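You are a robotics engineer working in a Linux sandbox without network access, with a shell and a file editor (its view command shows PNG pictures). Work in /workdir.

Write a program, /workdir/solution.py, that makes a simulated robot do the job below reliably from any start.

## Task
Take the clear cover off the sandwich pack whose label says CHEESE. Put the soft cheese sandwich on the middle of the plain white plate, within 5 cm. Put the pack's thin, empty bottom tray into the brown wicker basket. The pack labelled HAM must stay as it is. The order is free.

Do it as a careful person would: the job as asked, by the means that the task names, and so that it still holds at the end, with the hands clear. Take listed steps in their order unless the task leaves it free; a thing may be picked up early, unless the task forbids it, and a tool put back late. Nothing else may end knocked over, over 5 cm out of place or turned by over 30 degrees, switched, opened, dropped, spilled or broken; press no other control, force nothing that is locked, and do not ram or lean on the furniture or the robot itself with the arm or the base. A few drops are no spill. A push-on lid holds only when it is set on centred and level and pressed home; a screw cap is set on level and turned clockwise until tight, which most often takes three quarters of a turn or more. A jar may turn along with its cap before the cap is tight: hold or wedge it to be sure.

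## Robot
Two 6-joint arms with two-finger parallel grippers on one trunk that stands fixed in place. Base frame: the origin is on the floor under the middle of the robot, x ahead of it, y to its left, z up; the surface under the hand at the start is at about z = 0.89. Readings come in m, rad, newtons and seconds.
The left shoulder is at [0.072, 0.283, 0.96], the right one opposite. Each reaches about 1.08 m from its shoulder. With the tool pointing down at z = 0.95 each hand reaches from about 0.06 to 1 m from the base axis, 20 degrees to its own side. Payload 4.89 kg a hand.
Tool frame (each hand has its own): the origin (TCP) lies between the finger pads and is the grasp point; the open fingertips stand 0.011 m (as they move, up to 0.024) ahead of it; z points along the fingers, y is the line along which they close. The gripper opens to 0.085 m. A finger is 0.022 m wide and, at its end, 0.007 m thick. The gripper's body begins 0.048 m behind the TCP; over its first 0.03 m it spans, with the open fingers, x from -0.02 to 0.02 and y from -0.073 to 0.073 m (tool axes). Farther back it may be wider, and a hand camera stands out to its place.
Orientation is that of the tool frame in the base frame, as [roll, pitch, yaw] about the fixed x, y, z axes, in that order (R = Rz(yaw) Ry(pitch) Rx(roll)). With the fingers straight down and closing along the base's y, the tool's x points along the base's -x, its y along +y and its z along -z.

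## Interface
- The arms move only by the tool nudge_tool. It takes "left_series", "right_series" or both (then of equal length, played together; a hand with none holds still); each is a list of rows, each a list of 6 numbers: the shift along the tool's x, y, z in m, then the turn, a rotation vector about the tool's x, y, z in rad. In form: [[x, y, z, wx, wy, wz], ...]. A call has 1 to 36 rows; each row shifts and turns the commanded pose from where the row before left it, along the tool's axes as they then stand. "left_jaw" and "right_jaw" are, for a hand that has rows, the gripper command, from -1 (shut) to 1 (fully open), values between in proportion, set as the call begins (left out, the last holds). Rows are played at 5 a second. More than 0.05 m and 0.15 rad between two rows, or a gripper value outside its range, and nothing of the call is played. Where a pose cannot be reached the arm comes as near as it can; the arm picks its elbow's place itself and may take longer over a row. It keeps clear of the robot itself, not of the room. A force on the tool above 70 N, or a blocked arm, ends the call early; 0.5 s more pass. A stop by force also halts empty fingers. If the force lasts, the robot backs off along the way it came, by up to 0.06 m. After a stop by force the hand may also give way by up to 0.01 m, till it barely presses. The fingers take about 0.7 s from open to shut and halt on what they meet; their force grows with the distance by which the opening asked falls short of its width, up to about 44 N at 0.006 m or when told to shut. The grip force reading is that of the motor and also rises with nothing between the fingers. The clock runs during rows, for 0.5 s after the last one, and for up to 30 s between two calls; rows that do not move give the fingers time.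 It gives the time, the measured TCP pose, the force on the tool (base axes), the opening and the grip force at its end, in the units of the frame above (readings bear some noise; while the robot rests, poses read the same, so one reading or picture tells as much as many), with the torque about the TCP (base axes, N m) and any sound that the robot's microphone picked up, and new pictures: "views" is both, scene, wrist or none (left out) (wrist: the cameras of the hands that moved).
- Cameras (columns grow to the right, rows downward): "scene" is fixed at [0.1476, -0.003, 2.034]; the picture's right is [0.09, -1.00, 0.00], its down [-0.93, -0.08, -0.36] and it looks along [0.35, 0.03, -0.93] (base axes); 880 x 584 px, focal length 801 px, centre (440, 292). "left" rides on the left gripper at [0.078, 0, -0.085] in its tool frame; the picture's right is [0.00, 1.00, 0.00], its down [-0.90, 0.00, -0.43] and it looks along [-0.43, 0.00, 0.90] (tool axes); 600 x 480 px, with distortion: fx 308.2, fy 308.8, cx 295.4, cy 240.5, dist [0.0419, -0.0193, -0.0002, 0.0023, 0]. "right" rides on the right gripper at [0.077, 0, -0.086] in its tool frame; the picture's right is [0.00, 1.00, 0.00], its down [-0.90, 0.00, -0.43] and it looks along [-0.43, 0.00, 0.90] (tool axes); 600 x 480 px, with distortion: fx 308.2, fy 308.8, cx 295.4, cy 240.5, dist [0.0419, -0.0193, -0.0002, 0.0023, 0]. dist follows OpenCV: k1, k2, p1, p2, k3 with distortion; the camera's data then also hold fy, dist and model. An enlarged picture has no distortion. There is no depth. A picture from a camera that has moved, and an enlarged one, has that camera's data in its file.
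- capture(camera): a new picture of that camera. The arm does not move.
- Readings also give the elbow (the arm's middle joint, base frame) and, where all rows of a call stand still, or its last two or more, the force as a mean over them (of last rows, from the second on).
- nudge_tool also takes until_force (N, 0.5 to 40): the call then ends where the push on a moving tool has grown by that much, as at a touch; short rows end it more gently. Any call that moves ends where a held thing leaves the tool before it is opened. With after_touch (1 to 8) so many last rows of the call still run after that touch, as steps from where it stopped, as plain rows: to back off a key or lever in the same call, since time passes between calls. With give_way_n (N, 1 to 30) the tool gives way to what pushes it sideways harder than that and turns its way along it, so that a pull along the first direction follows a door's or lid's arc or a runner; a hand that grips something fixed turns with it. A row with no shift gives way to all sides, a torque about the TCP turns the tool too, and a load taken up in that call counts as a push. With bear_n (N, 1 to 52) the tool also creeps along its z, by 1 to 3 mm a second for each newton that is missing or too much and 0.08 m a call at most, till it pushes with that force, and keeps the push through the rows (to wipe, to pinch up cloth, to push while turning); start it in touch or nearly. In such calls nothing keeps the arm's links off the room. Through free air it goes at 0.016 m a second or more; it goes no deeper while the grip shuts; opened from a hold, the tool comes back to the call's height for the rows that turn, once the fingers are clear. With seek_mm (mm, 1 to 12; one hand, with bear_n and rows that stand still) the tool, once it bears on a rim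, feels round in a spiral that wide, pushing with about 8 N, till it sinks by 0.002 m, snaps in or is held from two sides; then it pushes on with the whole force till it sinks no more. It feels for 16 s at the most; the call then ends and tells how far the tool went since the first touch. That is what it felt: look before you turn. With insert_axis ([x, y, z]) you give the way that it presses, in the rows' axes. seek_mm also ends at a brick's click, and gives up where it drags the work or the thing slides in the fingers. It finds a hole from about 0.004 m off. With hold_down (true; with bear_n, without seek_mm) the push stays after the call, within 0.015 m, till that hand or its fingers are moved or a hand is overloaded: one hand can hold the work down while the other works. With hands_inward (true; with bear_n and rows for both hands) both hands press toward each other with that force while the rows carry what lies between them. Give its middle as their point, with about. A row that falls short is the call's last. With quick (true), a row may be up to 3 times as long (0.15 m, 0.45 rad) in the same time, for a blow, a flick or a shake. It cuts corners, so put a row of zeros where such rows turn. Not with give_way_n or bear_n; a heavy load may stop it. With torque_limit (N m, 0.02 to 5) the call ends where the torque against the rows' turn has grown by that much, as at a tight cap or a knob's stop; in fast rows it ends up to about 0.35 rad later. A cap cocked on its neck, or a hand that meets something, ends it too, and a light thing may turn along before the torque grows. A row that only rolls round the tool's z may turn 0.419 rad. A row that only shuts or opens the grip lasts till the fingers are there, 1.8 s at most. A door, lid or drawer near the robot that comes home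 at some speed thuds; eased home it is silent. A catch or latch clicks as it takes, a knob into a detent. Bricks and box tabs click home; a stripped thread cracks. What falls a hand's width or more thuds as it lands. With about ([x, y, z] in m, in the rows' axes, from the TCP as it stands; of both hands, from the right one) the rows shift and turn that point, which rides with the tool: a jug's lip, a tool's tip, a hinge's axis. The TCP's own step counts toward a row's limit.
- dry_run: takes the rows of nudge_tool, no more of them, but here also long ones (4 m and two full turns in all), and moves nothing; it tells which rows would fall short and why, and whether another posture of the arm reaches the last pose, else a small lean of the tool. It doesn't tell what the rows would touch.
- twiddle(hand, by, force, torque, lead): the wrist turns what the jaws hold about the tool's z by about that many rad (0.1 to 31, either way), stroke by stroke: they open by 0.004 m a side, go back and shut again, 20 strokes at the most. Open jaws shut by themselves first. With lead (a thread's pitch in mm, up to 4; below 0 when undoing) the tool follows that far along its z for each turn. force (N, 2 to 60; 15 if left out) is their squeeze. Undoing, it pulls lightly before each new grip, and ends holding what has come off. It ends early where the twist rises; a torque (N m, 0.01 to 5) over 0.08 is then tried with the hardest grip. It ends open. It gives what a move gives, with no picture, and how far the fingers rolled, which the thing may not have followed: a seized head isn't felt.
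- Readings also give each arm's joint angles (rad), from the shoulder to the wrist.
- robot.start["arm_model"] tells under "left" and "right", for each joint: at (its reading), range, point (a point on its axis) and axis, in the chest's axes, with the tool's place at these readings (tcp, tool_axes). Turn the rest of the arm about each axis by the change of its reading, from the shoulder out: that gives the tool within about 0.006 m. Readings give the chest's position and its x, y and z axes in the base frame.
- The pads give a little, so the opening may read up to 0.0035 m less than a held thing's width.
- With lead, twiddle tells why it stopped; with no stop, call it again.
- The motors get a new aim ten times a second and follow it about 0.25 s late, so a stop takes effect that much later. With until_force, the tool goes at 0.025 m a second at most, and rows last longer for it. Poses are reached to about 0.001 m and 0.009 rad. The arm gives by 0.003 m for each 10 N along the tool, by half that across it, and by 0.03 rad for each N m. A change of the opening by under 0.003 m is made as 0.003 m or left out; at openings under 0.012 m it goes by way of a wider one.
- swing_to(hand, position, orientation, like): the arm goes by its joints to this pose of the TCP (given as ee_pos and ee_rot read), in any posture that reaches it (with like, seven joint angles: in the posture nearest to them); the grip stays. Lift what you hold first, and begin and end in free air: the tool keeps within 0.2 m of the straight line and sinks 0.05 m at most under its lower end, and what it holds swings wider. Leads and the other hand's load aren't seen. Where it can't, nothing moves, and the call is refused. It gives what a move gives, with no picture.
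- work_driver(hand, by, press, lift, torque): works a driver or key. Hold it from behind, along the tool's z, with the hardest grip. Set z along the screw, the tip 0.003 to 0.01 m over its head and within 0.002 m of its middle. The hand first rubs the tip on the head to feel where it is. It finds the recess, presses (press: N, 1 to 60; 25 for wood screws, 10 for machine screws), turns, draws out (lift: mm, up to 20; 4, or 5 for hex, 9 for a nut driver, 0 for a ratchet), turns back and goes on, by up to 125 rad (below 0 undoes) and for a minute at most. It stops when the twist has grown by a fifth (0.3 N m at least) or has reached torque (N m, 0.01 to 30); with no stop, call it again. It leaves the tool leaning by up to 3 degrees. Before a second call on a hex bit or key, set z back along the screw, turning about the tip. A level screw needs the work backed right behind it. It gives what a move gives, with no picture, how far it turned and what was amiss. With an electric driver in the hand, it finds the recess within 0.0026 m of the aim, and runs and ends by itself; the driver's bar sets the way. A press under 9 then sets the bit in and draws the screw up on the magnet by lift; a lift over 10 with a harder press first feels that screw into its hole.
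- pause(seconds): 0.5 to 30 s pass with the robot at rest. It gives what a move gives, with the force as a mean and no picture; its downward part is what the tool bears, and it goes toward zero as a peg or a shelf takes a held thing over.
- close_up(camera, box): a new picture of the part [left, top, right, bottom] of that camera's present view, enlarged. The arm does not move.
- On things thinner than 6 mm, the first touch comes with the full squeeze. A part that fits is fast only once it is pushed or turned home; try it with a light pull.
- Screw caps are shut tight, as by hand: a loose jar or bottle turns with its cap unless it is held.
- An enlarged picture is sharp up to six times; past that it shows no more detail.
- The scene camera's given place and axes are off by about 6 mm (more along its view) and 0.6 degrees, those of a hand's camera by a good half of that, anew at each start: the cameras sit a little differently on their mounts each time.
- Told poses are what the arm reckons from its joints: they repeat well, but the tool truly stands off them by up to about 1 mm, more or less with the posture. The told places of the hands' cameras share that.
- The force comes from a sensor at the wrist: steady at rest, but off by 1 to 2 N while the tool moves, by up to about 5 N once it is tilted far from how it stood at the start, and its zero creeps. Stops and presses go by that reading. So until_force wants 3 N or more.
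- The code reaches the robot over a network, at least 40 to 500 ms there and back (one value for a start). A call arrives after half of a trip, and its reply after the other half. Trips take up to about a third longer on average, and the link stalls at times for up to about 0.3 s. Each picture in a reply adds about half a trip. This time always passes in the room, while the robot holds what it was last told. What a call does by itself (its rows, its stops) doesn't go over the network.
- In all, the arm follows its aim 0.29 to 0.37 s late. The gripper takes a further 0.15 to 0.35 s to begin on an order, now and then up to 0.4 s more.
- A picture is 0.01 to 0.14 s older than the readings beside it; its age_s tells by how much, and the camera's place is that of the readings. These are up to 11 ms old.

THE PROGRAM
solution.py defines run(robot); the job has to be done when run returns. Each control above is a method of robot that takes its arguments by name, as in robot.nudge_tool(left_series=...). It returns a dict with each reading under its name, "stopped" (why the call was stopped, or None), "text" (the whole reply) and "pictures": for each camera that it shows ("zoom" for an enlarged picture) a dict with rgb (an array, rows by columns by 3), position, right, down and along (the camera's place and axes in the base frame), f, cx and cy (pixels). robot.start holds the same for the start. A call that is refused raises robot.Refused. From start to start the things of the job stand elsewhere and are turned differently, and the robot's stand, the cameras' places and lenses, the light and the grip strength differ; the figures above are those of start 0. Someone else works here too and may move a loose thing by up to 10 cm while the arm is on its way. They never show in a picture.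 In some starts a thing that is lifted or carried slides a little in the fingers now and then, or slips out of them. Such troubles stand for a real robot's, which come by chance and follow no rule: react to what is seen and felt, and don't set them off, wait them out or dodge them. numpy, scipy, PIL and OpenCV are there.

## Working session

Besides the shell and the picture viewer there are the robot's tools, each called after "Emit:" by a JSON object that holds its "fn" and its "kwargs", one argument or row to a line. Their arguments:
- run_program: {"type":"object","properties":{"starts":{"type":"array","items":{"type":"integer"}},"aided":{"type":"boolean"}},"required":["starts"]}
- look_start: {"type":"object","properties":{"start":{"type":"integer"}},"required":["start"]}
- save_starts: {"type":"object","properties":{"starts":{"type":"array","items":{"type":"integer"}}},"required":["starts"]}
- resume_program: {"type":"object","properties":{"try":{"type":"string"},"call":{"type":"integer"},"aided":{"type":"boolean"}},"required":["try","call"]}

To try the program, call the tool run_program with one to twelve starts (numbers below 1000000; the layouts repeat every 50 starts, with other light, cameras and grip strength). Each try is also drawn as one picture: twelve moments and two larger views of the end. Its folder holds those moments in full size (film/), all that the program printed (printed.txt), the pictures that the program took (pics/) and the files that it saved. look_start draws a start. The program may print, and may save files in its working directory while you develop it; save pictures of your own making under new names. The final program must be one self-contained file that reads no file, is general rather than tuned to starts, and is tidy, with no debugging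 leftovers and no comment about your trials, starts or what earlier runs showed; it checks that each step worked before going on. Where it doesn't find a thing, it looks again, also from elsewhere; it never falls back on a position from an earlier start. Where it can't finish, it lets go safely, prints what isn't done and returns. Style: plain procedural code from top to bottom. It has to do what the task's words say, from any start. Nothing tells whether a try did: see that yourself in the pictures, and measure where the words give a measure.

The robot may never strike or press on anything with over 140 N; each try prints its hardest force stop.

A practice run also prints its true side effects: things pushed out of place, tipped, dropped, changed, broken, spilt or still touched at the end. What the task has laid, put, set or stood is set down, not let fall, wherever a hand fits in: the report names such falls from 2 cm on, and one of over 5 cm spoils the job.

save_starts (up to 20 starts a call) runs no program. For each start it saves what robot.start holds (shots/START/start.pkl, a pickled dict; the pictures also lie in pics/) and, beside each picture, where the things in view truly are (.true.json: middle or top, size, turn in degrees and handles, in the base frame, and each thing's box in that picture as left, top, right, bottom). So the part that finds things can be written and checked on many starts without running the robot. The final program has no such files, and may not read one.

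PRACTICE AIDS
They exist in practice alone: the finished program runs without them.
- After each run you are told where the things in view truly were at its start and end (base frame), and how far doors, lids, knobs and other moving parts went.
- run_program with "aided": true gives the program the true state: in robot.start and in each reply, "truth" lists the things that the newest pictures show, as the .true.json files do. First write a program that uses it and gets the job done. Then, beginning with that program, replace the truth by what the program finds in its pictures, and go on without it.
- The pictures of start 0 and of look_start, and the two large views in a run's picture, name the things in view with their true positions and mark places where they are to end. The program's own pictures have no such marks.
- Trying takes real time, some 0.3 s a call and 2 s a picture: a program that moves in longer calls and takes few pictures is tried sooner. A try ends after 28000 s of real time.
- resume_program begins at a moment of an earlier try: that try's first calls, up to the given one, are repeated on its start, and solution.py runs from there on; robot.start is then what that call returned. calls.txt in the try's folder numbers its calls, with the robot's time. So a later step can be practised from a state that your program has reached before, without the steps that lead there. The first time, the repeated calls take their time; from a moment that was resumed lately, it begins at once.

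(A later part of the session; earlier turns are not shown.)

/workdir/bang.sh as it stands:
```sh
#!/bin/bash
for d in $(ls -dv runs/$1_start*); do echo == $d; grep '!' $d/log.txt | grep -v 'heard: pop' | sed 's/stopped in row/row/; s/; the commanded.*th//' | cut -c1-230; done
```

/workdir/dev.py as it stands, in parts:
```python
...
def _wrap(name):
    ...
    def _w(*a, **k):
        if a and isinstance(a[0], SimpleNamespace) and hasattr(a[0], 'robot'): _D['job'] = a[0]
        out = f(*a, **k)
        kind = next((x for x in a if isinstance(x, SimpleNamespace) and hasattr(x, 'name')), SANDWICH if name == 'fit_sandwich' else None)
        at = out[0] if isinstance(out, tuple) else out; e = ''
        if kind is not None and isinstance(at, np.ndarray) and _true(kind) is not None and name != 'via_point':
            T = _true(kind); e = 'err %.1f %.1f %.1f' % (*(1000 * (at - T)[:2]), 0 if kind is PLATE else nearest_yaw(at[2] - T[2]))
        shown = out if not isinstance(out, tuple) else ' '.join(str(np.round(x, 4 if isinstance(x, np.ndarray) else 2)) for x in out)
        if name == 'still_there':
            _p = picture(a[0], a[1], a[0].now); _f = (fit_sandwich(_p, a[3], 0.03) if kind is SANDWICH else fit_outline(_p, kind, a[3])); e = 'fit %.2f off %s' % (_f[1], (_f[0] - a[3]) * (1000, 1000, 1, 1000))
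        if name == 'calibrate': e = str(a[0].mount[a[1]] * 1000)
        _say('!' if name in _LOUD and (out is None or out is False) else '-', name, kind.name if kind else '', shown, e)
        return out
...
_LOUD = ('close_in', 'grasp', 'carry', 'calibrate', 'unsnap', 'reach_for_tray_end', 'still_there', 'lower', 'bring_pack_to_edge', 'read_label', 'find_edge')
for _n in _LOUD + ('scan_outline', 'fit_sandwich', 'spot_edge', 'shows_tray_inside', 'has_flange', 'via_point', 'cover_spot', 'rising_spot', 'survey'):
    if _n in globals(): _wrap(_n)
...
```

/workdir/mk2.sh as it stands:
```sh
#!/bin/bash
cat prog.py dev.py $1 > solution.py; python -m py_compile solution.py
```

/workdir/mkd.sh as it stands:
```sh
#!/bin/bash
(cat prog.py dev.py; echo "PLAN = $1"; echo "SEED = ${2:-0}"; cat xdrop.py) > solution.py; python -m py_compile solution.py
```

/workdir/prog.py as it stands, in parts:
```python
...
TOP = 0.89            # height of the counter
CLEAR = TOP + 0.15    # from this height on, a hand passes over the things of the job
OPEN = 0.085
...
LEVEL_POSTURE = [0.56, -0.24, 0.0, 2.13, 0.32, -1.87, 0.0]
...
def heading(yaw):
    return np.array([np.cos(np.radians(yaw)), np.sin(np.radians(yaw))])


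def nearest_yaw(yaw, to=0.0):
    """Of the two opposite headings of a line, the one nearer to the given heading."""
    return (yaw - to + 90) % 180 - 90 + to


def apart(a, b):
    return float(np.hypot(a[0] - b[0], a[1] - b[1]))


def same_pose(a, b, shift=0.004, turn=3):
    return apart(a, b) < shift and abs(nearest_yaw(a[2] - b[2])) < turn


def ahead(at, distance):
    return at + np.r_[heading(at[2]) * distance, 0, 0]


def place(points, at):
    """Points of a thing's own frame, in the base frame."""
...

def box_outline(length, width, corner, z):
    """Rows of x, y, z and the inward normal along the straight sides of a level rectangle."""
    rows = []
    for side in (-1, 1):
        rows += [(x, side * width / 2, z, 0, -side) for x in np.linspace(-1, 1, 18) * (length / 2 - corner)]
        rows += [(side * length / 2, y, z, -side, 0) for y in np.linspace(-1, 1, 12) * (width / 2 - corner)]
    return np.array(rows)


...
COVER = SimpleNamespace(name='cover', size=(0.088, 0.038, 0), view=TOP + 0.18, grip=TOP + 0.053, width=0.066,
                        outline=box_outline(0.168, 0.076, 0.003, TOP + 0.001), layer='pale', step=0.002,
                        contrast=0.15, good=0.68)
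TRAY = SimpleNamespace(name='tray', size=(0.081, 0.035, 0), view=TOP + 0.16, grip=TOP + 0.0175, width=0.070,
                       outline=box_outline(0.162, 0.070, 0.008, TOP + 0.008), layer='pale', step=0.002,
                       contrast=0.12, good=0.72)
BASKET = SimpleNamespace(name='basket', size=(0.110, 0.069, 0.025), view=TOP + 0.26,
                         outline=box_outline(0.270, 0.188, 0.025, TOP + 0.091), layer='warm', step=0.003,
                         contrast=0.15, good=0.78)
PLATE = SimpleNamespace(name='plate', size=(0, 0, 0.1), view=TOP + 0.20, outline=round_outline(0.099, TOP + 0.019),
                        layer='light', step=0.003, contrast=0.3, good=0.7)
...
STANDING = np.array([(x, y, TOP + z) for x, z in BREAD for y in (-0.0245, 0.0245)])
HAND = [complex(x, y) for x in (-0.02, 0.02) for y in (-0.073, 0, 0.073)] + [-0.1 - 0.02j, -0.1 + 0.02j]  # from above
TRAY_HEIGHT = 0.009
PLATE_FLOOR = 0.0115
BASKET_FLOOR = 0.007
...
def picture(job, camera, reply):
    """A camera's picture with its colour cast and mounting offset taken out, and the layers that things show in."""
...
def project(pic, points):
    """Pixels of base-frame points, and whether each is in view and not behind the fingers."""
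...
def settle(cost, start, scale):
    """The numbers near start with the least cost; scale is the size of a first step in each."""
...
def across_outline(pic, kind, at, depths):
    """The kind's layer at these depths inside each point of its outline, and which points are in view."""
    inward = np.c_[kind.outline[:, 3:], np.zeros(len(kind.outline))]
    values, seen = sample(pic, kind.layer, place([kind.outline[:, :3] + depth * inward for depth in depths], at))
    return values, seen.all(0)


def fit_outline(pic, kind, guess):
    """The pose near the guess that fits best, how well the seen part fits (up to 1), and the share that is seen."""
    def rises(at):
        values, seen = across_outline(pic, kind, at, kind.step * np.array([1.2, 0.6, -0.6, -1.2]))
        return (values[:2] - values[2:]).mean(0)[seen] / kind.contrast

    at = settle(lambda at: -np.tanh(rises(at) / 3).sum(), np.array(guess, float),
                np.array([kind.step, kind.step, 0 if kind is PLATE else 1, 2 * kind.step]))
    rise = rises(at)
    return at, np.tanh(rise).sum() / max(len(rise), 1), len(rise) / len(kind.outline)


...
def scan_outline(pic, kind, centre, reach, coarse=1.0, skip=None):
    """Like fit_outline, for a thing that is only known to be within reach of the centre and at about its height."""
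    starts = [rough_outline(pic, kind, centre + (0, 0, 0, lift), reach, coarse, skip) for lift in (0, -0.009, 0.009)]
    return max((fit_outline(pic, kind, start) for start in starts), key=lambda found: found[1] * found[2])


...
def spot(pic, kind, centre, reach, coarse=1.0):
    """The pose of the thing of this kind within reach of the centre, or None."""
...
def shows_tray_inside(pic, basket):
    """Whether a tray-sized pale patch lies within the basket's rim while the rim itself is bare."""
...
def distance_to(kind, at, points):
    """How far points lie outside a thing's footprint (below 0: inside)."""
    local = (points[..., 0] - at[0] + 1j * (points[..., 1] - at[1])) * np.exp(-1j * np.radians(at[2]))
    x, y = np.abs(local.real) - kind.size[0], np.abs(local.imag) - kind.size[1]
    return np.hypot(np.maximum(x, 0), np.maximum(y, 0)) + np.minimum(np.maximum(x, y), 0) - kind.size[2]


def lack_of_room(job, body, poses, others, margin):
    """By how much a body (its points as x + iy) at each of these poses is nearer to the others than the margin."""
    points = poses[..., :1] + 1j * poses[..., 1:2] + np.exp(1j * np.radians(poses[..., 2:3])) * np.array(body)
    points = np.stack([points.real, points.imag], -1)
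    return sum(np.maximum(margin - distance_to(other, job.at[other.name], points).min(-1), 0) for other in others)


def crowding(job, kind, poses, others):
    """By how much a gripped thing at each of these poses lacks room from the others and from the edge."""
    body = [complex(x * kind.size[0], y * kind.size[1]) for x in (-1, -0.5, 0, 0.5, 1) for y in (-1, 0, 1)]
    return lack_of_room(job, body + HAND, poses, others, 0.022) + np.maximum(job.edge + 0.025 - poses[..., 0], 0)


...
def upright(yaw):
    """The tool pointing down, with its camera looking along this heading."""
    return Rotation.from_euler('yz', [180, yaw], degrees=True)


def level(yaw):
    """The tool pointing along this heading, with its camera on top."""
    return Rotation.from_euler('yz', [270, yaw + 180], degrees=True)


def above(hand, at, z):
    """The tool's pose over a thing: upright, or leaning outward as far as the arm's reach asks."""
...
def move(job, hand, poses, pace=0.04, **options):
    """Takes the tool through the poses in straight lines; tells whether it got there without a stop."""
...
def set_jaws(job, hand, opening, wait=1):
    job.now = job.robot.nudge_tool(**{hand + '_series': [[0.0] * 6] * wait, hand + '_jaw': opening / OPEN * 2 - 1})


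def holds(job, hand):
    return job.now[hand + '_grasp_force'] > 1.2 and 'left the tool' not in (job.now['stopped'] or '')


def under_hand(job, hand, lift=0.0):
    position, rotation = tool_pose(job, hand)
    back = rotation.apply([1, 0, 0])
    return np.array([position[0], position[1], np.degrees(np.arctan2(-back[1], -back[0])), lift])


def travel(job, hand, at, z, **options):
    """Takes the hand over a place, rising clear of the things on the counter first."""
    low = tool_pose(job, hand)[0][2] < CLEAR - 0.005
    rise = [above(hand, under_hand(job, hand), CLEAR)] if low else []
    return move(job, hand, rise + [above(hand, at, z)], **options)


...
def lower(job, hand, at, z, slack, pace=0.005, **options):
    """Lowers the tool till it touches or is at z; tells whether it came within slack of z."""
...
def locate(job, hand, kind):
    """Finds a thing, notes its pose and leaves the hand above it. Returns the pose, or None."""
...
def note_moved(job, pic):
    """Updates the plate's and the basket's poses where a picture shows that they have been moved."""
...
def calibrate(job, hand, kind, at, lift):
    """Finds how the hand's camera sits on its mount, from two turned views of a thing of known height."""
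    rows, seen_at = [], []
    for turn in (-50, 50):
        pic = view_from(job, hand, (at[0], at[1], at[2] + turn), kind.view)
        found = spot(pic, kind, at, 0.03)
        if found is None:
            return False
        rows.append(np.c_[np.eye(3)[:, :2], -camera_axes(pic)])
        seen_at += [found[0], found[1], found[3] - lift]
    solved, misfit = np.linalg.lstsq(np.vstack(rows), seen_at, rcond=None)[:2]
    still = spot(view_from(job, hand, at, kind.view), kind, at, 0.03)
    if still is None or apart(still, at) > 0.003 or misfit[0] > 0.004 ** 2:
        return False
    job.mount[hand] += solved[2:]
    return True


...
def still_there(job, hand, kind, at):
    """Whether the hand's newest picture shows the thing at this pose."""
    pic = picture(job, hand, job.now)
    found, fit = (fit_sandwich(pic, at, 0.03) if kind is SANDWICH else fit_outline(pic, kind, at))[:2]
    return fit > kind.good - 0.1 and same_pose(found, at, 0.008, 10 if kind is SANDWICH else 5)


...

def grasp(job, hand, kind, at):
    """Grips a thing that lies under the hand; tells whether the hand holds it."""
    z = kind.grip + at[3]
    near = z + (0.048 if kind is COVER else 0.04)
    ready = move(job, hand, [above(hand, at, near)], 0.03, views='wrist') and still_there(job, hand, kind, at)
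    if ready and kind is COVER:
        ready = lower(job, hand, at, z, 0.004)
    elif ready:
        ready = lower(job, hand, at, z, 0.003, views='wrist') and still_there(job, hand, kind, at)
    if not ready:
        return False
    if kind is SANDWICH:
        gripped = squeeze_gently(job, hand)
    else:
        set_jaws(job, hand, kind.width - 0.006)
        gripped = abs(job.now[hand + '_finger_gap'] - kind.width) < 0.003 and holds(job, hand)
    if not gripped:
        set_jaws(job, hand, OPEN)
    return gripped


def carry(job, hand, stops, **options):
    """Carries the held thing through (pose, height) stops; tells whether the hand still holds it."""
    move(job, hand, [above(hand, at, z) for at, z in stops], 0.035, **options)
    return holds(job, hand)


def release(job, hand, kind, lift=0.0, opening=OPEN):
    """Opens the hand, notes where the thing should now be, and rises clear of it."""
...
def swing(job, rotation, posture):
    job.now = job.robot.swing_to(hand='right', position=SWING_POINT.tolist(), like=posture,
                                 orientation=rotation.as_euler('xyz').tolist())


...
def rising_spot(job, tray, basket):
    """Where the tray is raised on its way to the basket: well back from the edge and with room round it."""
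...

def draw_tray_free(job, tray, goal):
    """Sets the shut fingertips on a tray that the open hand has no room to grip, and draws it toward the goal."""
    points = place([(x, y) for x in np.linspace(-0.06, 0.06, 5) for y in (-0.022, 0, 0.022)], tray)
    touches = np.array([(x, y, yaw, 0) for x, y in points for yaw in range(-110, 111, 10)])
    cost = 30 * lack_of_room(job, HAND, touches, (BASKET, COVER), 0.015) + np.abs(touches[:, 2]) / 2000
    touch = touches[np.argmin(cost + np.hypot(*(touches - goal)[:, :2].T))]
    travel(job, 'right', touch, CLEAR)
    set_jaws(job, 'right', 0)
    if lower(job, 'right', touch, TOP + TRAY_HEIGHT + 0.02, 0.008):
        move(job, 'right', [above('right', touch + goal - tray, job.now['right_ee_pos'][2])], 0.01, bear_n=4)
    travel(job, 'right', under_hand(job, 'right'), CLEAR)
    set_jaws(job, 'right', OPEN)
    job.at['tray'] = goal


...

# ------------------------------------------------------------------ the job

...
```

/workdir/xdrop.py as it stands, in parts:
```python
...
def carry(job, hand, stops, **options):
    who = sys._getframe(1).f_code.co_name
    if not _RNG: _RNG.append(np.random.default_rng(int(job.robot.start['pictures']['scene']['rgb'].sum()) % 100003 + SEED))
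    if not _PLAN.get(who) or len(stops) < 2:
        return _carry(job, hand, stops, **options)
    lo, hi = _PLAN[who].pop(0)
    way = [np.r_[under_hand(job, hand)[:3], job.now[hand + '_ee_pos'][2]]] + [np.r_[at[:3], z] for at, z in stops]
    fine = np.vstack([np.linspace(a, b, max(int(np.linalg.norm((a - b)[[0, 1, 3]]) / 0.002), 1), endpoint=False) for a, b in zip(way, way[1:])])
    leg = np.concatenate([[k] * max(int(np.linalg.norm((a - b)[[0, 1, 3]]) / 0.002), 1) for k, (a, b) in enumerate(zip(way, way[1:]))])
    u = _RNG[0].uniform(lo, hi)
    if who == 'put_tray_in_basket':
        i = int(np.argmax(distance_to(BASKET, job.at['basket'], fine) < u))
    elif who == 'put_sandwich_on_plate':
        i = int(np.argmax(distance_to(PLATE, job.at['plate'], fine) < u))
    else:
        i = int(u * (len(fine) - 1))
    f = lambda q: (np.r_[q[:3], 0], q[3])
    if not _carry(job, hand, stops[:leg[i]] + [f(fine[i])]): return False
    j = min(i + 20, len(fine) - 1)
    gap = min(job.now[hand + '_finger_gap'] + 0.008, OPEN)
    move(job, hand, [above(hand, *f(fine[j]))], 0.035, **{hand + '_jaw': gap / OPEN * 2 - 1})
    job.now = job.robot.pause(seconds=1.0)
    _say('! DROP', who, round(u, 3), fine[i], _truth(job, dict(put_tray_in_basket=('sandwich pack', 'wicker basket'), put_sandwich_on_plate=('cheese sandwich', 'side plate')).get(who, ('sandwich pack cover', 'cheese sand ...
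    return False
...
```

```bash
cd /workdir && python - <<'EOF'
s = open('prog.py').read()
def rep(a, b):
    global s
    assert s.count(a) == 1, (s.count(a), a)
    s = s.replace(a, b)
rep('''def fit_outline(pic, kind, guess):
    """The pose near the guess that fits best, how well the seen part fits (up to 1), and the share that is seen."""
    def rises(at):
        values, seen = across_outline(pic, kind, at, kind.step * np.array([1.2, 0.6, -0.6, -1.2]))
        return (values[:2] - values[2:]).mean(0)[seen] / kind.contrast

    at = settle(lambda at: -np.tanh(rises(at) / 3).sum(), np.array(guess, float),
                np.array([kind.step, kind.step, 0 if kind is PLATE else 1, 2 * kind.step]))
    rise = rises(at)
''', '''def rises(pic, kind, at):
    """How much the kind's layer rises across each seen point of its outline (1: a clear edge)."""
    values, seen = across_outline(pic, kind, at, kind.step * np.array([1.2, 0.6, -0.6, -1.2]))
    return (values[:2] - values[2:]).mean(0)[seen] / kind.contrast


def misfit(pic, kind, at):
    return -np.tanh(rises(pic, kind, at) / 3).sum()


def fit_outline(pic, kind, guess):
    """The pose near the guess that fits best, how well the seen part fits (up to 1), and the share that is seen."""
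    at = settle(lambda at: misfit(pic, kind, at), np.array(guess, float),
                np.array([kind.step, kind.step, 0 if kind is PLATE else 1, 2 * kind.step]))
    rise = rises(pic, kind, at)
''')
rep('''    return max((fit_outline(pic, kind, start) for start in starts), key=lambda found: found[1] * found[2])
''', '''    return min((fit_outline(pic, kind, start) for start in starts), key=lambda found: misfit(pic, kind, found[0]))
''')
rep('''    solved, misfit = np''', '''    solved, left_over = np''')
rep('''misfit[0] > 0.004''', '''left_over[0] > 0.004''')
rep('''def box_outline(length, width, corner, z):
    """Rows of x, y, z and the inward normal along the straight sides of a level rectangle."""
    rows = []
    for side in (-1, 1):
        rows += [(x, side * width / 2, z, 0, -side) for x in np.linspace(-1, 1, 18) * (length / 2 - corner)]
        rows += [(side * length / 2, y, z, -side, 0) for y in np.linspace(-1, 1, 12) * (width / 2 - corner)]
''', '''def box_outline(length, width, corner, z, tab=0):
    """Rows of x, y, z and the inward normal along the sides of a level rectangle, but for where a pull tab may be."""
    rows = []
    for side in (-1, 1):
        rows += [(x, side * width / 2, z, 0, -side) for x in np.linspace(-1, 1, 18) * (length / 2 - corner)]
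        rows += [(side * length / 2, y, z, -side, 0) for y in np.linspace(side, -side, 12)[tab:] * (width / 2 - corner)]
''')
rep('''box_outline(0.168, 0.076, 0.003, TOP + 0.001), layer''', '''box_outline(0.168, 0.076, 0.003, TOP + 0.001, tab=4), layer''')
open('prog.py', 'w').write(s)
EOF
cat > x5.py <<'EOF'

def _job(robot):
    return SimpleNamespace(robot=robot, now=robot.start, at={}, cast={}, level_at=None,
                          mount={camera: np.zeros(3) for camera in ('scene', 'left', 'right')})
def _run(robot):
    job = _job(robot)
    move(job, 'right', [(np.array([0.45, -0.12, 1.15]), upright(0))])
    swing(job, level(0), LEVEL_POSTURE)
    move(job, 'right', [(np.array([0.50, -0.12, 1.10]), level(0) * Rotation.from_euler('z', 90, degrees=True))])
    print(job.now['right_ee_pos'], job.now['right_ee_rot'])
    pic = picture(job, 'scene', robot.capture(camera='scene'))
    u, v = project(pic, np.array([[0.43, -0.12, 1.10]]))[0][0]
    robot.close_up(camera='scene', box=[int(u - 100), int(v - 80), int(u + 100), int(v + 80)])
EOF
./mk2.sh x5.py
```

```text
(no output)
```

Emit:
{"fn": "resume_program", "kwargs": {
  "try": "038_start60",
  "call": 77,
  "aided": true
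}}

```text
start 60: the program ran to its end; ended at 198 s after 5 calls; force stops 0; side effects: none; picture: runs/041_start60/film.png
truly, at the start (base frame, m): sandwich pack middle [0.62, -0.15, 0.894], turned -90.0 degrees; cheese sandwich middle [0.619, -0.151, 0.915]; side plate middle [0.72, 0.157, 0.9], turned -68.0 degrees; wicker basket middle [0.737, -0.435, 0.939], turned 65.0 degrees; sandwich pack cover middle [0.616, -0.15, 0.939], turned -90.0 degrees; sandwich pack cover middle [0.756, 0.435, 0.939], turned -96.0 degrees; ham sandwich middle [0.76, 0.435, 0.916]
truly, at the end (base frame, m): sandwich pack middle [0.634, -0.35, 0.894], turned -22.0 degrees; cheese sandwich middle [0.723, 0.157, 0.918]; side plate middle [0.72, 0.157, 0.9], turned -68.0 degrees; wicker basket middle [0.737, -0.435, 0.939], turned 65.0 degrees; sandwich pack cover middle [0.627, -0.153, 0.93], turned -90.0 degrees; mug middle [0.72, 0.565, 0.937], turned -140.0 degrees; sandwich pack cover middle [0.756, 0.435, 0.939], turned -96.0 degrees; ham sandwich middle [0.76, 0.435, 0.916]
[0.5008, -0.1199, 1.0999] [-1.564, 0.0, -1.571]
```

```bash
cd /workdir && ls runs/041_start60/pics; cat runs/041_start60/pics/*zoom*.json | head -c 700; cp runs/041_start60/pics/*zoom*.png pics/a.png
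```

```text
105_right.json
105_right.png
110_scene.json
110_scene.png
111_zoom.json
111_zoom.png
{"position": [0.3668, -0.0935, 2.0685], "right": [0.156, -0.9878, 0.0], "down": [-0.9566, -0.151, -0.2492], "along": [0.2462, 0.0389, -0.9684], "f": 2580.1, "cx": 345.1, "cy": -208.1, "age_s": 0.095}
```

View /workdir/pics/a.png

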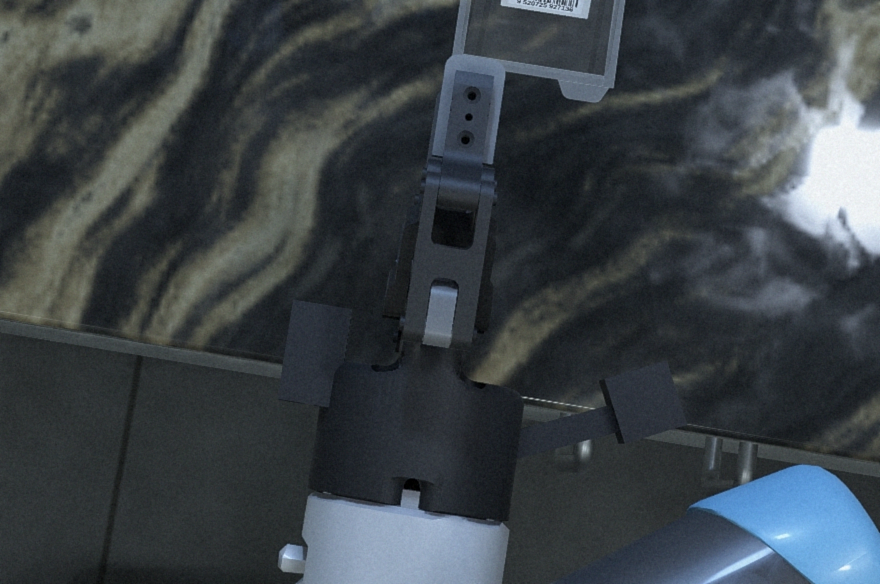

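```bash
cd /workdir && python - <<'EOF'
s = open('prog.py').read()
def rep(a, b):
    global s
    assert s.count(a) == 1, (s.count(a), a)
    s = s.replace(a, b)
def between(a, b, new):
    global s
    i = s.index(a); j = s.index(b, i)
    s = s[:i] + new + s[j:]
rep('''HAND = [complex(x, y) for x in (-0.02, 0.02) for y in (-0.073, 0, 0.073)] + [-0.1 - 0.02j, -0.1 + 0.02j]  # from above
''', '''HAND = [complex(x, y) for x in (-0.02, 0.02) for y in (-0.073, 0, 0.073)]    # the open hand, seen from above
''')
between('def grasp(job', '    if not ready:', '''def grasp(job, hand, kind, at, back=0.0, deeper=0.0):
    """Grips a thing that lies under the hand, this far behind its middle; tells whether the hand holds it."""
    hold, z = ahead(at, -back), kind.grip + at[3]
    near = z + (0.048 if kind is COVER else 0.04)
    ready = move(job, hand, [above(hand, hold, near)], 0.03, views='wrist') and still_there(job, hand, kind, at)
    if ready and kind is COVER:
        ready = lower(job, hand, hold, z, 0.004)
    elif ready:
        ready = lower(job, hand, hold, z - deeper, deeper + 0.003, views='wrist') and still_there(job, hand, kind, at)
''')
between('def draw_tray_free', '# ------------------------------------------------------------------ the job', '''def tray_hold(job, tray):
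    """How far behind its middle and how much deeper the tray is gripped, or None where the hand has no room.

    An end that sticks out over the edge gives the safest hold, for there the fingers reach down past the tray.
    """
    end = TRAY.size[0] - 0.02
    if place([(0.011 - end, -0.05), (0.011 - end, 0.05)], tray)[:, 0].max() < job.edge - 0.003:
        return end, 0.015
    for back in (0.0, end, -end):
        if lack_of_room(job, HAND, ahead(tray, -back), (BASKET, COVER), 0.008) == 0:
            return back, 0.0
    return None


def push_tray_free(job, tray):
    """With the shut fingers, pushes a tray that lies hard by something along its length into the open."""
    def finger_at(at, length):
        return np.r_[ahead(at, -np.sign(length) * (TRAY.size[0] + 0.025))[:2], nearest_yaw(at[2] + 90), 0]

    def cost(length):
        goal = ahead(tray, length)
        lack = lack_of_room(job, HAND, finger_at(tray, length), (BASKET, COVER), 0.005)
        return 30 * (lack + crowding(job, TRAY, goal, (BASKET, COVER, PLATE))) + abs(length) + apart(goal, job.home)

    length = min(np.arange(-0.25, 0.26, 0.02), key=cost)
    start, z = finger_at(tray, length), TOP + 0.026
    travel(job, 'right', start, CLEAR)
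    set_jaws(job, 'right', 0)
    if lower(job, 'right', start, z, 0.003):
        job.at['tray'] = ahead(tray, length)
        end = finger_at(ahead(tray, length + np.sign(length) * 0.018), length)
        move(job, 'right', [above('right', end, z)], 0.005, until_force=5)
    travel(job, 'right', under_hand(job, 'right'), CLEAR)
    set_jaws(job, 'right', OPEN)


def lower_tray_into_basket(job, basket, back):
    """With the tray over the basket, follows the basket if it has been moved and sets the tray on its floor."""
    for _ in range(5):
        seen, hold = spot(picture(job, 'right', job.now), BASKET, basket, 0.12), ahead(basket, -back)
        if seen is not None and same_pose(seen, basket, 0.008, 3):
            if (carry(job, 'right', [(hold, TRAY.grip + 0.112)], views='wrist') and
                    still_there(job, 'right', BASKET, basket) and
                    lower(job, 'right', hold, TRAY.grip + BASKET_FLOOR - 0.003, 0.018)):
                return
            stops = [(under_hand(job, 'right'), TOP + 0.18), (hold, TOP + 0.18)]
        elif seen is not None:
            basket = job.at['basket'] = np.r_[seen[:2], nearest_yaw(seen[2], basket[2]), 0]
            stops = [(ahead(basket, -back), TOP + 0.18)]
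        else:
            stops = [(ahead(basket, -0.035), BASKET.view)]
        if not holds(job, 'right') or not carry(job, 'right', stops, views='wrist'):
            return
    if carry(job, 'right', [(ahead(basket, -back), TOP + 0.18)]):
        lower(job, 'right', ahead(basket, -back), TRAY.grip, 0.02)


def put_tray_in_basket(job):
    for _ in range(9):
        basket = locate(job, 'right', BASKET)
        if basket is None:
            return False
        if shows_tray_inside(job.view, basket):
            return True
        tray = locate(job, 'right', TRAY)
        if tray is None:
            return False
        tray[3] = basket[3] = 0.0
        basket[2] = nearest_yaw(basket[2], 0.2 * tray[2])
        note_moved(job, job.view)
        rise, hold = rising_spot(job, tray, basket), tray_hold(job, tray)
        if hold is None:
            push_tray_free(job, tray)
        elif grasp(job, 'right', TRAY, tray, *hold):
            stops = [(tray, TRAY.grip + 0.012), (rise, TRAY.grip + 0.012), (rise, CLEAR), (basket, TOP + 0.18)]
            if carry(job, 'right', [(ahead(at, -hold[0]), z) for at, z in stops], views='wrist'):
                lower_tray_into_basket(job, basket, hold[0])
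            release(job, 'right', TRAY, opening=0.080)
    return False


''')
open('prog.py', 'w').write(s)
EOF
sed -i "s/'rising_spot', 'survey'/'rising_spot', 'survey', 'tray_hold', 'push_tray_free'/" dev.py; sed -i "/draw_tray_free/d" xdrop.py
sed -i "s/shown = out if not isinstance(out, tuple)/shown = out if not isinstance(out, tuple)/" dev.py
./mk2.sh
```

```text
(no output)
```

Emit:
{"fn": "run_program", "kwargs": {
  "starts": [24,28,60,52,36,8],
  "aided": true
}}

```text
start 24: the program ran to its end; ended at 205 s after 80 calls; force stops 0; side effects: none; picture: runs/042_start24/film.png
truly, at the start (base frame, m): sandwich pack middle [0.62, -0.1, 0.894], turned -90.0 degrees; cheese sandwich middle [0.619, -0.1, 0.915]; side plate middle [0.672, 0.093, 0.9], turned -129.0 degrees; wicker basket middle [0.911, -0.37, 0.939], turned -61.0 degrees; sandwich pack cover middle [0.616, -0.1, 0.939], turned -90.0 degrees
truly, at the end (base frame, m): sandwich pack middle [0.913, -0.374, 0.9], turned -151.0 degrees; cheese sandwich middle [0.675, 0.093, 0.918]; side plate middle [0.672, 0.093, 0.9], turned -129.0 degrees; wicker basket middle [0.911, -0.37, 0.939], turned -61.0 degrees; fork middle [0.577, -0.741, 0.907], turned -37.0 degrees; fork middle [0.559, -0.765, 0.903], turned -34.0 degrees; mug middle [0.72, 0.615, 0.937], turned -140.0 degrees; sandwich pack cover middle [0.756, 0.485, 0.939], turned -96.0 degrees; spotted plate middle [0.55, -0.8, 0.899], turned -90.0 degrees; ham sandwich middle [0.76, 0.485, 0.916]
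The job is done.

start 28: the program ran to its end; ended at 195 s after 81 calls; force stops 0; side effects: none; picture: runs/042_start28/film.png
truly, at the start (base frame, m): sandwich pack middle [0.62, -0.1, 0.894], turned -90.0 degrees; cheese sandwich middle [0.619, -0.1, 0.915]; side plate middle [0.636, 0.173, 0.9], turned 121.0 degrees; wicker basket middle [0.808, -0.44, 0.939], turned 9.0 degrees; sandwich pack cover middle [0.616, -0.1, 0.939], turned -90.0 degrees
truly, at the end (base frame, m): sandwich pack middle [0.808, -0.44, 0.9], turned -81.0 degrees; cheese sandwich middle [0.641, 0.173, 0.918]; side plate middle [0.636, 0.173, 0.9], turned 120.0 degrees; wicker basket middle [0.808, -0.44, 0.939], turned 9.0 degrees; fork middle [0.577, -0.741, 0.907], turned -37.0 degrees; fork middle [0.559, -0.765, 0.903], turned -34.0 degrees; mug middle [0.72, 0.615, 0.937], turned -140.0 degrees; sandwich pack cover middle [0.756, 0.485, 0.939], turned -96.0 degrees; spotted plate middle [0.55, -0.8, 0.899], turned -90.0 degrees; ham sandwich middle [0.76, 0.485, 0.916]
truly, parts that move: microwave door turns from 0 (shut) to 98 (open) degrees: 0 at the start, 0 to 0 on the way, 0 at the end
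The job is done.

start 60: the program ran to its end; ended at 197 s after 80 calls; force stops 0; side effects: none; picture: runs/042_start60/film.png
truly, at the start (base frame, m): sandwich pack middle [0.62, -0.15, 0.894], turned -90.0 degrees; cheese sandwich middle [0.619, -0.151, 0.915]; side plate middle [0.72, 0.157, 0.9], turned -68.0 degrees; wicker basket middle [0.737, -0.435, 0.939], turned 65.0 degrees; sandwich pack cover middle [0.616, -0.15, 0.939], turned -90.0 degrees; sandwich pack cover middle [0.756, 0.435, 0.939], turned -96.0 degrees; ham sandwich middle [0.76, 0.435, 0.916]
truly, at the end (base frame, m): sandwich pack middle [0.737, -0.435, 0.9], turned -25.0 degrees; cheese sandwich middle [0.723, 0.156, 0.918]; side plate middle [0.72, 0.157, 0.9], turned -68.0 degrees; wicker basket middle [0.737, -0.435, 0.939], turned 65.0 degrees; mug middle [0.72, 0.565, 0.937], turned -140.0 degrees; sandwich pack cover middle [0.756, 0.435, 0.939], turned -96.0 degrees; fork middle [0.577, -0.791, 0.907], turned -37.0 degrees; ham sandwich middle [0.76, 0.435, 0.916]
truly, parts that move: microwave door turns from 0 (shut) to 98 (open) degrees: 0 at the start, 0 to 0 on the way, 0 at the end
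The job is done.

start 52: the program ran to its end; ended at 232 s after 87 calls; force stops 0; side effects: none; picture: runs/042_start52/film.png
truly, at the start (base frame, m): sandwich pack middle [0.62, -0.1, 0.894], turned -90.0 degrees; cheese sandwich middle [0.619, -0.1, 0.915]; side plate middle [0.604, 0.155, 0.9], turned 3.0 degrees; wicker basket middle [0.765, -0.407, 0.939], turned 22.0 degrees
truly, at the end (base frame, m): sandwich pack middle [0.766, -0.408, 0.9], turned -68.0 degrees; cheese sandwich middle [0.608, 0.154, 0.918]; side plate middle [0.604, 0.155, 0.9], turned 3.0 degrees; wicker basket middle [0.765, -0.407, 0.939], turned 22.0 degrees; fork middle [0.577, -0.741, 0.907], turned -37.0 degrees; fork middle [0.559, -0.765, 0.903], turned -34.0 degrees; mug middle [0.72, 0.615, 0.937], turned -140.0 degrees; sandwich pack cover middle [0.756, 0.485, 0.939], turned -96.0 degrees; spotted plate middle [0.55, -0.8, 0.899], turned -90.0 degrees; ham sandwich middle [0.76, 0.485, 0.916]
truly, parts that move: microwave door turns from 0 (shut) to 98 (open) degrees: 0 at the start, 0 to 0 on the way, 0 at the end
The job is done.

start 36: the program ran to its end; ended at 181 s after 78 calls; force stops 0; side effects: none; picture: runs/042_start36/film.png
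truly, at the start (base frame, m): sandwich pack middle [0.57, -0.05, 0.894], turned -90.0 degrees; cheese sandwich middle [0.569, -0.051, 0.915]; side plate middle [0.586, 0.227, 0.9], turned 12.0 degrees; wicker basket middle [0.745, -0.316, 0.939], turned 54.0 degrees; sandwich pack cover middle [0.566, -0.05, 0.939], turned -90.0 degrees
truly, at the end (base frame, m): sandwich pack middle [0.745, -0.316, 0.9], turned -34.0 degrees; cheese sandwich middle [0.589, 0.228, 0.918]; side plate middle [0.586, 0.227, 0.9], turned 12.0 degrees; wicker basket middle [0.745, -0.316, 0.939], turned 54.0 degrees; fork middle [0.527, -0.691, 0.907], turned -37.0 degrees; fork middle [0.508, -0.715, 0.903], turned -34.0 degrees; spotted plate middle [0.5, -0.75, 0.899], turned -90.0 degrees; sandwich pack cover middle [0.706, 0.535, 0.939], turned -96.0 degrees; ham sandwich middle [0.71, 0.535, 0.916]; microwave door middle [0.675, -0.752, 1.043], turned to 0.0 degrees (shut 0.0, open 98.0); mug middle [0.67, 0.665, 0.937], turned -140.0 degrees; sandwich pack middle [0.71, 0.535, 0.894], turned -96.0 degrees
truly, parts that move: microwave door turns from 0 (shut) to 98 (open) degrees: 0 at the start, 0 to 0 on the way, 0 at the end
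The job is done.

start 8: the program ran to its end; ended at 232 s after 88 calls; force stops 0; side effects: none; picture: runs/042_start8/film.png
truly, at the start (base frame, m): sandwich pack middle [0.62, -0.15, 0.894], turned -90.0 degrees; cheese sandwich middle [0.619, -0.151, 0.915]; side plate middle [0.578, 0.04, 0.9], turned 36.0 degrees; wicker basket middle [0.794, -0.47, 0.939], turned -23.0 degrees; sandwich pack cover middle [0.616, -0.15, 0.939], turned -90.0 degrees
truly, at the end (base frame, m): sandwich pack middle [0.794, -0.47, 0.9], turned -113.0 degrees; cheese sandwich middle [0.58, 0.039, 0.918]; side plate middle [0.578, 0.04, 0.9], turned 36.0 degrees; wicker basket middle [0.794, -0.47, 0.939], turned -23.0 degrees; mug middle [0.72, 0.565, 0.937], turned -140.0 degrees; sandwich pack cover middle [0.756, 0.435, 0.939], turned -96.0 degrees; fork middle [0.577, -0.791, 0.907], turned -37.0 degrees; ham sandwich middle [0.76, 0.435, 0.916]
truly, parts that move: microwave door turns from 0 (shut) to 98 (open) degrees: 0 at the start, 0 to 0 on the way, 0 at the end
The job is done.
```

```bash
cd /workdir && ./bang.sh 042; for s in 24 28 60 52 36 8; do echo == $s; sed -n '/tray_hold/,$p' runs/042_start$s/log.txt | sed 's/L \[[^]]*\] [^ ]* [^ ]* //' | grep -v 'lower  True\|carry  True\|set_jaws<release\|rest\|move<release' | cut -c1-190 | head -24; done
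```

```text
== runs/042_start8
== runs/042_start24
== runs/042_start28
== runs/042_start36
== runs/042_start52
== runs/042_start60
== 24
 68  173.2 - tray_hold  0.06 0.02 
 69  175.6 . move<grasp<put_tray_in_basket R [0.373, -0.0993, 0.9474] 0.0853 0.0 
 69  175.6 - still_there tray True fit 0.99 off [-1.1275  0.3357 -0.3214 -1.2758]
 70  178.9 . move<lower<grasp<put_tray_in_basket R [0.3728, -0.1002, 0.8926] 0.0853 0.0 
 70  178.9 - still_there tray True fit 0.81 off [ 0.6784  0.6312  0.5352 -2.3386]
 71  181.2 . set_jaws<grasp<put_tray_in_basket R [0.3728, -0.1002, 0.8927] 0.0696 16.6 
 71  181.2 - grasp tray True 
 72  186.6 . move<carry<put_tray_in_basket R [0.8836, -0.319, 1.0675] 0.0696 17.1 
 72  186.6 - scan_outline basket [  0.9131  -0.3704 -60.2038  -0.0007] 0.96 0.45 err 2.1 -0.4 0.8
 73  188.3 . move<carry<lower_tray_into_basket<put_tray_in_basket R [0.8834, -0.3189, 1.0199] 0.0696 17.5 
 73  188.3 - still_there basket True fit 0.99 off [-1.0968  2.127   0.0263 -0.06  ]
 74  193.6 . move<lower<lower_tray_into_basket<put_tray_in_basket R [0.8832, -0.3192, 0.9123] 0.0696 17.7 
 78  200.1 . move<travel<view_from<close_in R [0.8958, -0.342, 1.1504] 0.0853 0.0 
 78  200.1 - scan_outline basket [  0.9132  -0.3714 -60.5832   0.0015] 0.98 0.92 err 2.2 -1.4 0.4
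 78  200.1 - close_in basket [  0.9132  -0.3714 -60.5832   0.0015] err 2.2 -1.4 0.4
 78  200.1 - shows_tray_inside  True 
== 28
 69  164.7 - tray_hold  0.06 0.02 
 70  167.0 . move<grasp<put_tray_in_basket R [0.3741, -0.1015, 0.9476] 0.085 0.0 
 70  167.0 - still_there tray True fit 0.98 off [-0.6263 -0.1238  0.0503 -1.7552]
 71  170.4 . move<lower<grasp<put_tray_in_basket R [0.3743, -0.1015, 0.8929] 0.085 0.0 
 71  170.4 - still_there tray True fit 0.99 off [ 0.6753 -0.4584  0.5368 -1.8303]
 72  172.5 . set_jaws<grasp<put_tray_in_basket R [0.3743, -0.1015, 0.8929] 0.0698 22.5 
 72  172.5 - grasp tray True 
 73  177.6 . move<carry<put_tray_in_basket R [0.7473, -0.4519, 1.0704] 0.0698 21.8 
 73  177.6 - scan_outline basket [ 0.8086 -0.4399 10.0041  0.    ] 0.98 0.43 err 0.6 0.1 1.0
 74  179.2 . move<carry<lower_tray_into_basket<put_tray_in_basket R [0.7488, -0.4503, 1.0198] 0.0698 21.7 
 74  179.2 - still_there basket True fit 0.98 off [-1.1199  0.3743  0.43    1.0351]
 75  184.4 . move<lower<lower_tray_into_basket<put_tray_in_basket R [0.7489, -0.4499, 0.912] 0.0698 22.3 
 79  190.6 . move<travel<view_from<close_in R [0.7739, -0.4462, 1.1501] 0.0846 0.0 
 79  190.6 - scan_outline basket [ 0.8092 -0.4404  9.5756  0.0008] 0.97 0.88 err 1.2 -0.4 0.6
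 79  190.6 - close_in basket [ 0.8092 -0.4404  9.5756  0.0008] err 1.2 -0.4 0.6
 79  190.6 - shows_tray_inside  True 
== 60
 68  167.2 - tray_hold  0.06 0.02 
 69  169.5 . move<grasp<put_tray_in_basket R [0.3739, -0.1464, 0.9479] 0.0851 0.1 
 69  169.5 - still_there tray True fit 0.99 off [ 0.2184  0.2962  0.125  -0.8716]
 70  173.0 . move<lower<grasp<put_tray_in_basket R [0.3753, -0.1461, 0.8934] 0.0851 0.0 
 70  173.0 - still_there tray True fit 1.00 off [-0.4582 -0.3459  0.9261  1.1086]
 71  174.7 . set_jaws<grasp<put_tray_in_basket R [0.3753, -0.1461, 0.8934] 0.0699 19.2 
 71  174.7 - grasp tray True 
 72  179.8 . move<carry<put_tray_in_basket R [0.714, -0.4871, 1.0696] 0.0696 18.6 
 72  179.8 - scan_outline basket [ 0.7376 -0.4329 65.7004  0.0004] 0.98 0.43 err 0.6 2.1 0.7
 73  181.5 . move<carry<lower_tray_into_basket<put_tray_in_basket R [0.7121, -0.4887, 1.0204] 0.0696 19.2 
 73  181.5 - still_there basket True fit 0.98 off [-0.095  -0.5926 -0.0342  1.7294]
 74  186.9 . move<lower<lower_tray_into_basket<put_tray_in_basket R [0.713, -0.4886, 0.9134] 0.0696 18.4 stopped in row 22 (right hand): the force on the tool changed by as much as was asked
 78  193.4 . move<travel<view_from<close_in R [0.7237, -0.4643, 1.1497] 0.0847 0.0 
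 78  193.4 - scan_outline basket [ 0.7384 -0.4327 65.1211  0.0013] 0.96 0.85 err 1.4 2.3 0.1
 78  193.4 - close_in basket [ 0.7384 -0.4327 65.1211  0.0013] err 1.4 2.3 0.1
 78  193.4 - shows_tray_inside  True 
== 52
 75  199.0 - tray_hold  0.06 0.02 
 76  201.7 . move<grasp<put_tray_in_basket R [0.3709, -0.1003, 0.9479] 0.0851 0.1 
 76  201.7 - still_there tray True fit 0.98 off [ 0.7967 -0.4119  0.2707 -1.3142]
 77  205.4 . move<lower<grasp<put_tray_in_basket R [0.3708, -0.1001, 0.8927] 0.0851 0.1 
 77  205.4 - still_there tray True fit 0.99 off [ 1.3354 -0.4024  0.5485 -0.9409]
 78  208.0 . set_jaws<grasp<put_tray_in_basket R [0.3708, -0.1, 0.8928] 0.0699 21.4 
 78  208.0 - grasp tray True 
 79  213.2 . move<carry<put_tray_in_basket R [0.7104, -0.4299, 1.0673] 0.0697 21.3 
 79  213.2 - scan_outline basket [ 0.7651 -0.4071 21.6989  0.0001] 0.98 0.43 err 0.1 -0.1 -0.3
 80  215.1 . move<carry<lower_tray_into_basket<put_tray_in_basket R [0.709, -0.4288, 1.0189] 0.0697 21.2 
 80  215.1 - still_there basket True fit 0.97 off [ 0.0491 -0.3021 -0.0231  1.0809]
 81  221.1 . move<lower<lower_tray_into_basket<put_tray_in_basket R [0.7092, -0.4298, 0.9128] 0.0697 21.3 stopped in row 22 (right hand): the force on the tool changed by as much as was aske
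 85  227.9 . move<travel<view_from<close_in R [0.7328, -0.4197, 1.1505] 0.0849 0.1 
 85  227.9 - scan_outline basket [ 0.7657 -0.4069 21.5342  0.0005] 0.97 0.92 err 0.7 0.1 -0.5
 85  227.9 - close_in basket [ 0.7657 -0.4069 21.5342  0.0005] err 0.7 0.1 -0.5
 85  227.9 - shows_tray_inside  True 
== 36
 66  152.4 - tray_hold  0.06 0.02 
 67  154.7 . move<grasp<put_tray_in_basket R [0.3241, -0.0521, 0.9479] 0.0852 0.1 
 67  154.7 - still_there tray True fit 0.99 off [-1.5202  0.1421 -0.1247 -0.8019]
 68  158.0 . move<lower<grasp<put_tray_in_basket R [0.3242, -0.0523, 0.8919] 0.0852 0.2 
 68  158.0 - still_there tray True fit 0.99 off [-2.0966  1.3494  0.1556 -0.1183]
 69  159.9 . set_jaws<grasp<put_tray_in_basket R [0.3242, -0.0523, 0.892] 0.0696 19.5 
 69  159.9 - grasp tray True 
 70  164.9 . move<carry<put_tray_in_basket R [0.7115, -0.3671, 1.0702] 0.0696 19.9 
 70  164.9 - scan_outline basket [ 0.7461 -0.3166 54.5049 -0.0001] 0.98 0.43 err 1.1 -0.6 0.5
 71  166.4 . move<carry<lower_tray_into_basket<put_tray_in_basket R [0.7107, -0.3651, 1.0204] 0.0696 20.2 
 71  166.4 - still_there basket True fit 0.99 off [ 0.6585 -0.7117 -0.5521  0.3994]
 72  171.8 . move<lower<lower_tray_into_basket<put_tray_in_basket R [0.7114, -0.365, 0.9129] 0.0696 20.5 stopped in row 22 (right hand): the force on the tool changed by as much as was asked
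 76  177.5 . move<travel<view_from<close_in R [0.7271, -0.3435, 1.1494] 0.0848 0.1 
 76  177.5 - scan_outline basket [ 0.7461 -0.3155 54.9841  0.0016] 0.96 0.82 err 1.1 0.5 1.0
 76  177.5 - close_in basket [ 0.7461 -0.3155 54.9841  0.0016] err 1.1 0.5 1.0
 76  177.5 - shows_tray_inside  True 
== 8
 76  198.8 - tray_hold  0.06 0.02 
 77  201.4 . move<grasp<put_tray_in_basket R [0.373, -0.1483, 0.948] 0.0851 0.0 
 77  201.4 - still_there tray True fit 0.99 off [ 1.291  0.156 -0.202 -1.945]
 78  205.2 . move<lower<grasp<put_tray_in_basket R [0.3729, -0.1481, 0.8926] 0.0851 0.0 
 78  205.2 - still_there tray True fit 1.00 off [ 0.1296  0.4149  0.0353 -4.2497]
 79  207.8 . set_jaws<grasp<put_tray_in_basket R [0.3729, -0.148, 0.8928] 0.07 20.7 
 79  207.8 - grasp tray True 
 80  213.2 . move<carry<put_tray_in_basket R [0.7384, -0.4473, 1.0671] 0.07 20.9 
 80  213.2 - scan_outline basket [  0.794   -0.47   -23.9786   0.0017] 0.98 0.43 err -0.0 0.0 -1.0
 81  215.0 . move<carry<lower_tray_into_basket<put_tray_in_basket R [0.7372, -0.4444, 1.0196] 0.07 21.3 
 81  215.0 - still_there basket True fit 0.99 off [-0.1982 -0.394  -0.0003  2.383 ]
 82  220.5 . move<lower<lower_tray_into_basket<put_tray_in_basket R [0.7378, -0.4449, 0.9118] 0.07 20.5 
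 86  227.7 . move<travel<view_from<close_in R [0.7617, -0.4549, 1.1496] 0.0848 0.0 
 86  227.7 - scan_outline basket [  0.794   -0.4696 -23.5245   0.0011] 0.97 0.83 err 0.0 0.4 -0.5
 86  227.7 - close_in basket [  0.794   -0.4696 -23.5245   0.0011] err 0.0 0.4 -0.5
 86  227.7 - shows_tray_inside  True 
```

```bash
cd /workdir && python - <<'EOF'
s=open('xdrop.py').read()
s=s.replace('''        i = int(np.argmax(distance_to(BASKET, job.at['basket'], fine) < u))''','''        back = (job.at['tray'][:2] - way[0][:2]) @ heading(way[0][2])
        i = int(np.argmax(distance_to(BASKET, job.at['basket'], np.array([ahead(q, back) for q in fine])) < u))''')
open('xdrop.py','w').write(s)
EOF
./mkd.sh "dict(put_tray_in_basket=[(0.02, 0.08), (0.02, 0.06)])"
```

```text
(no output)
```

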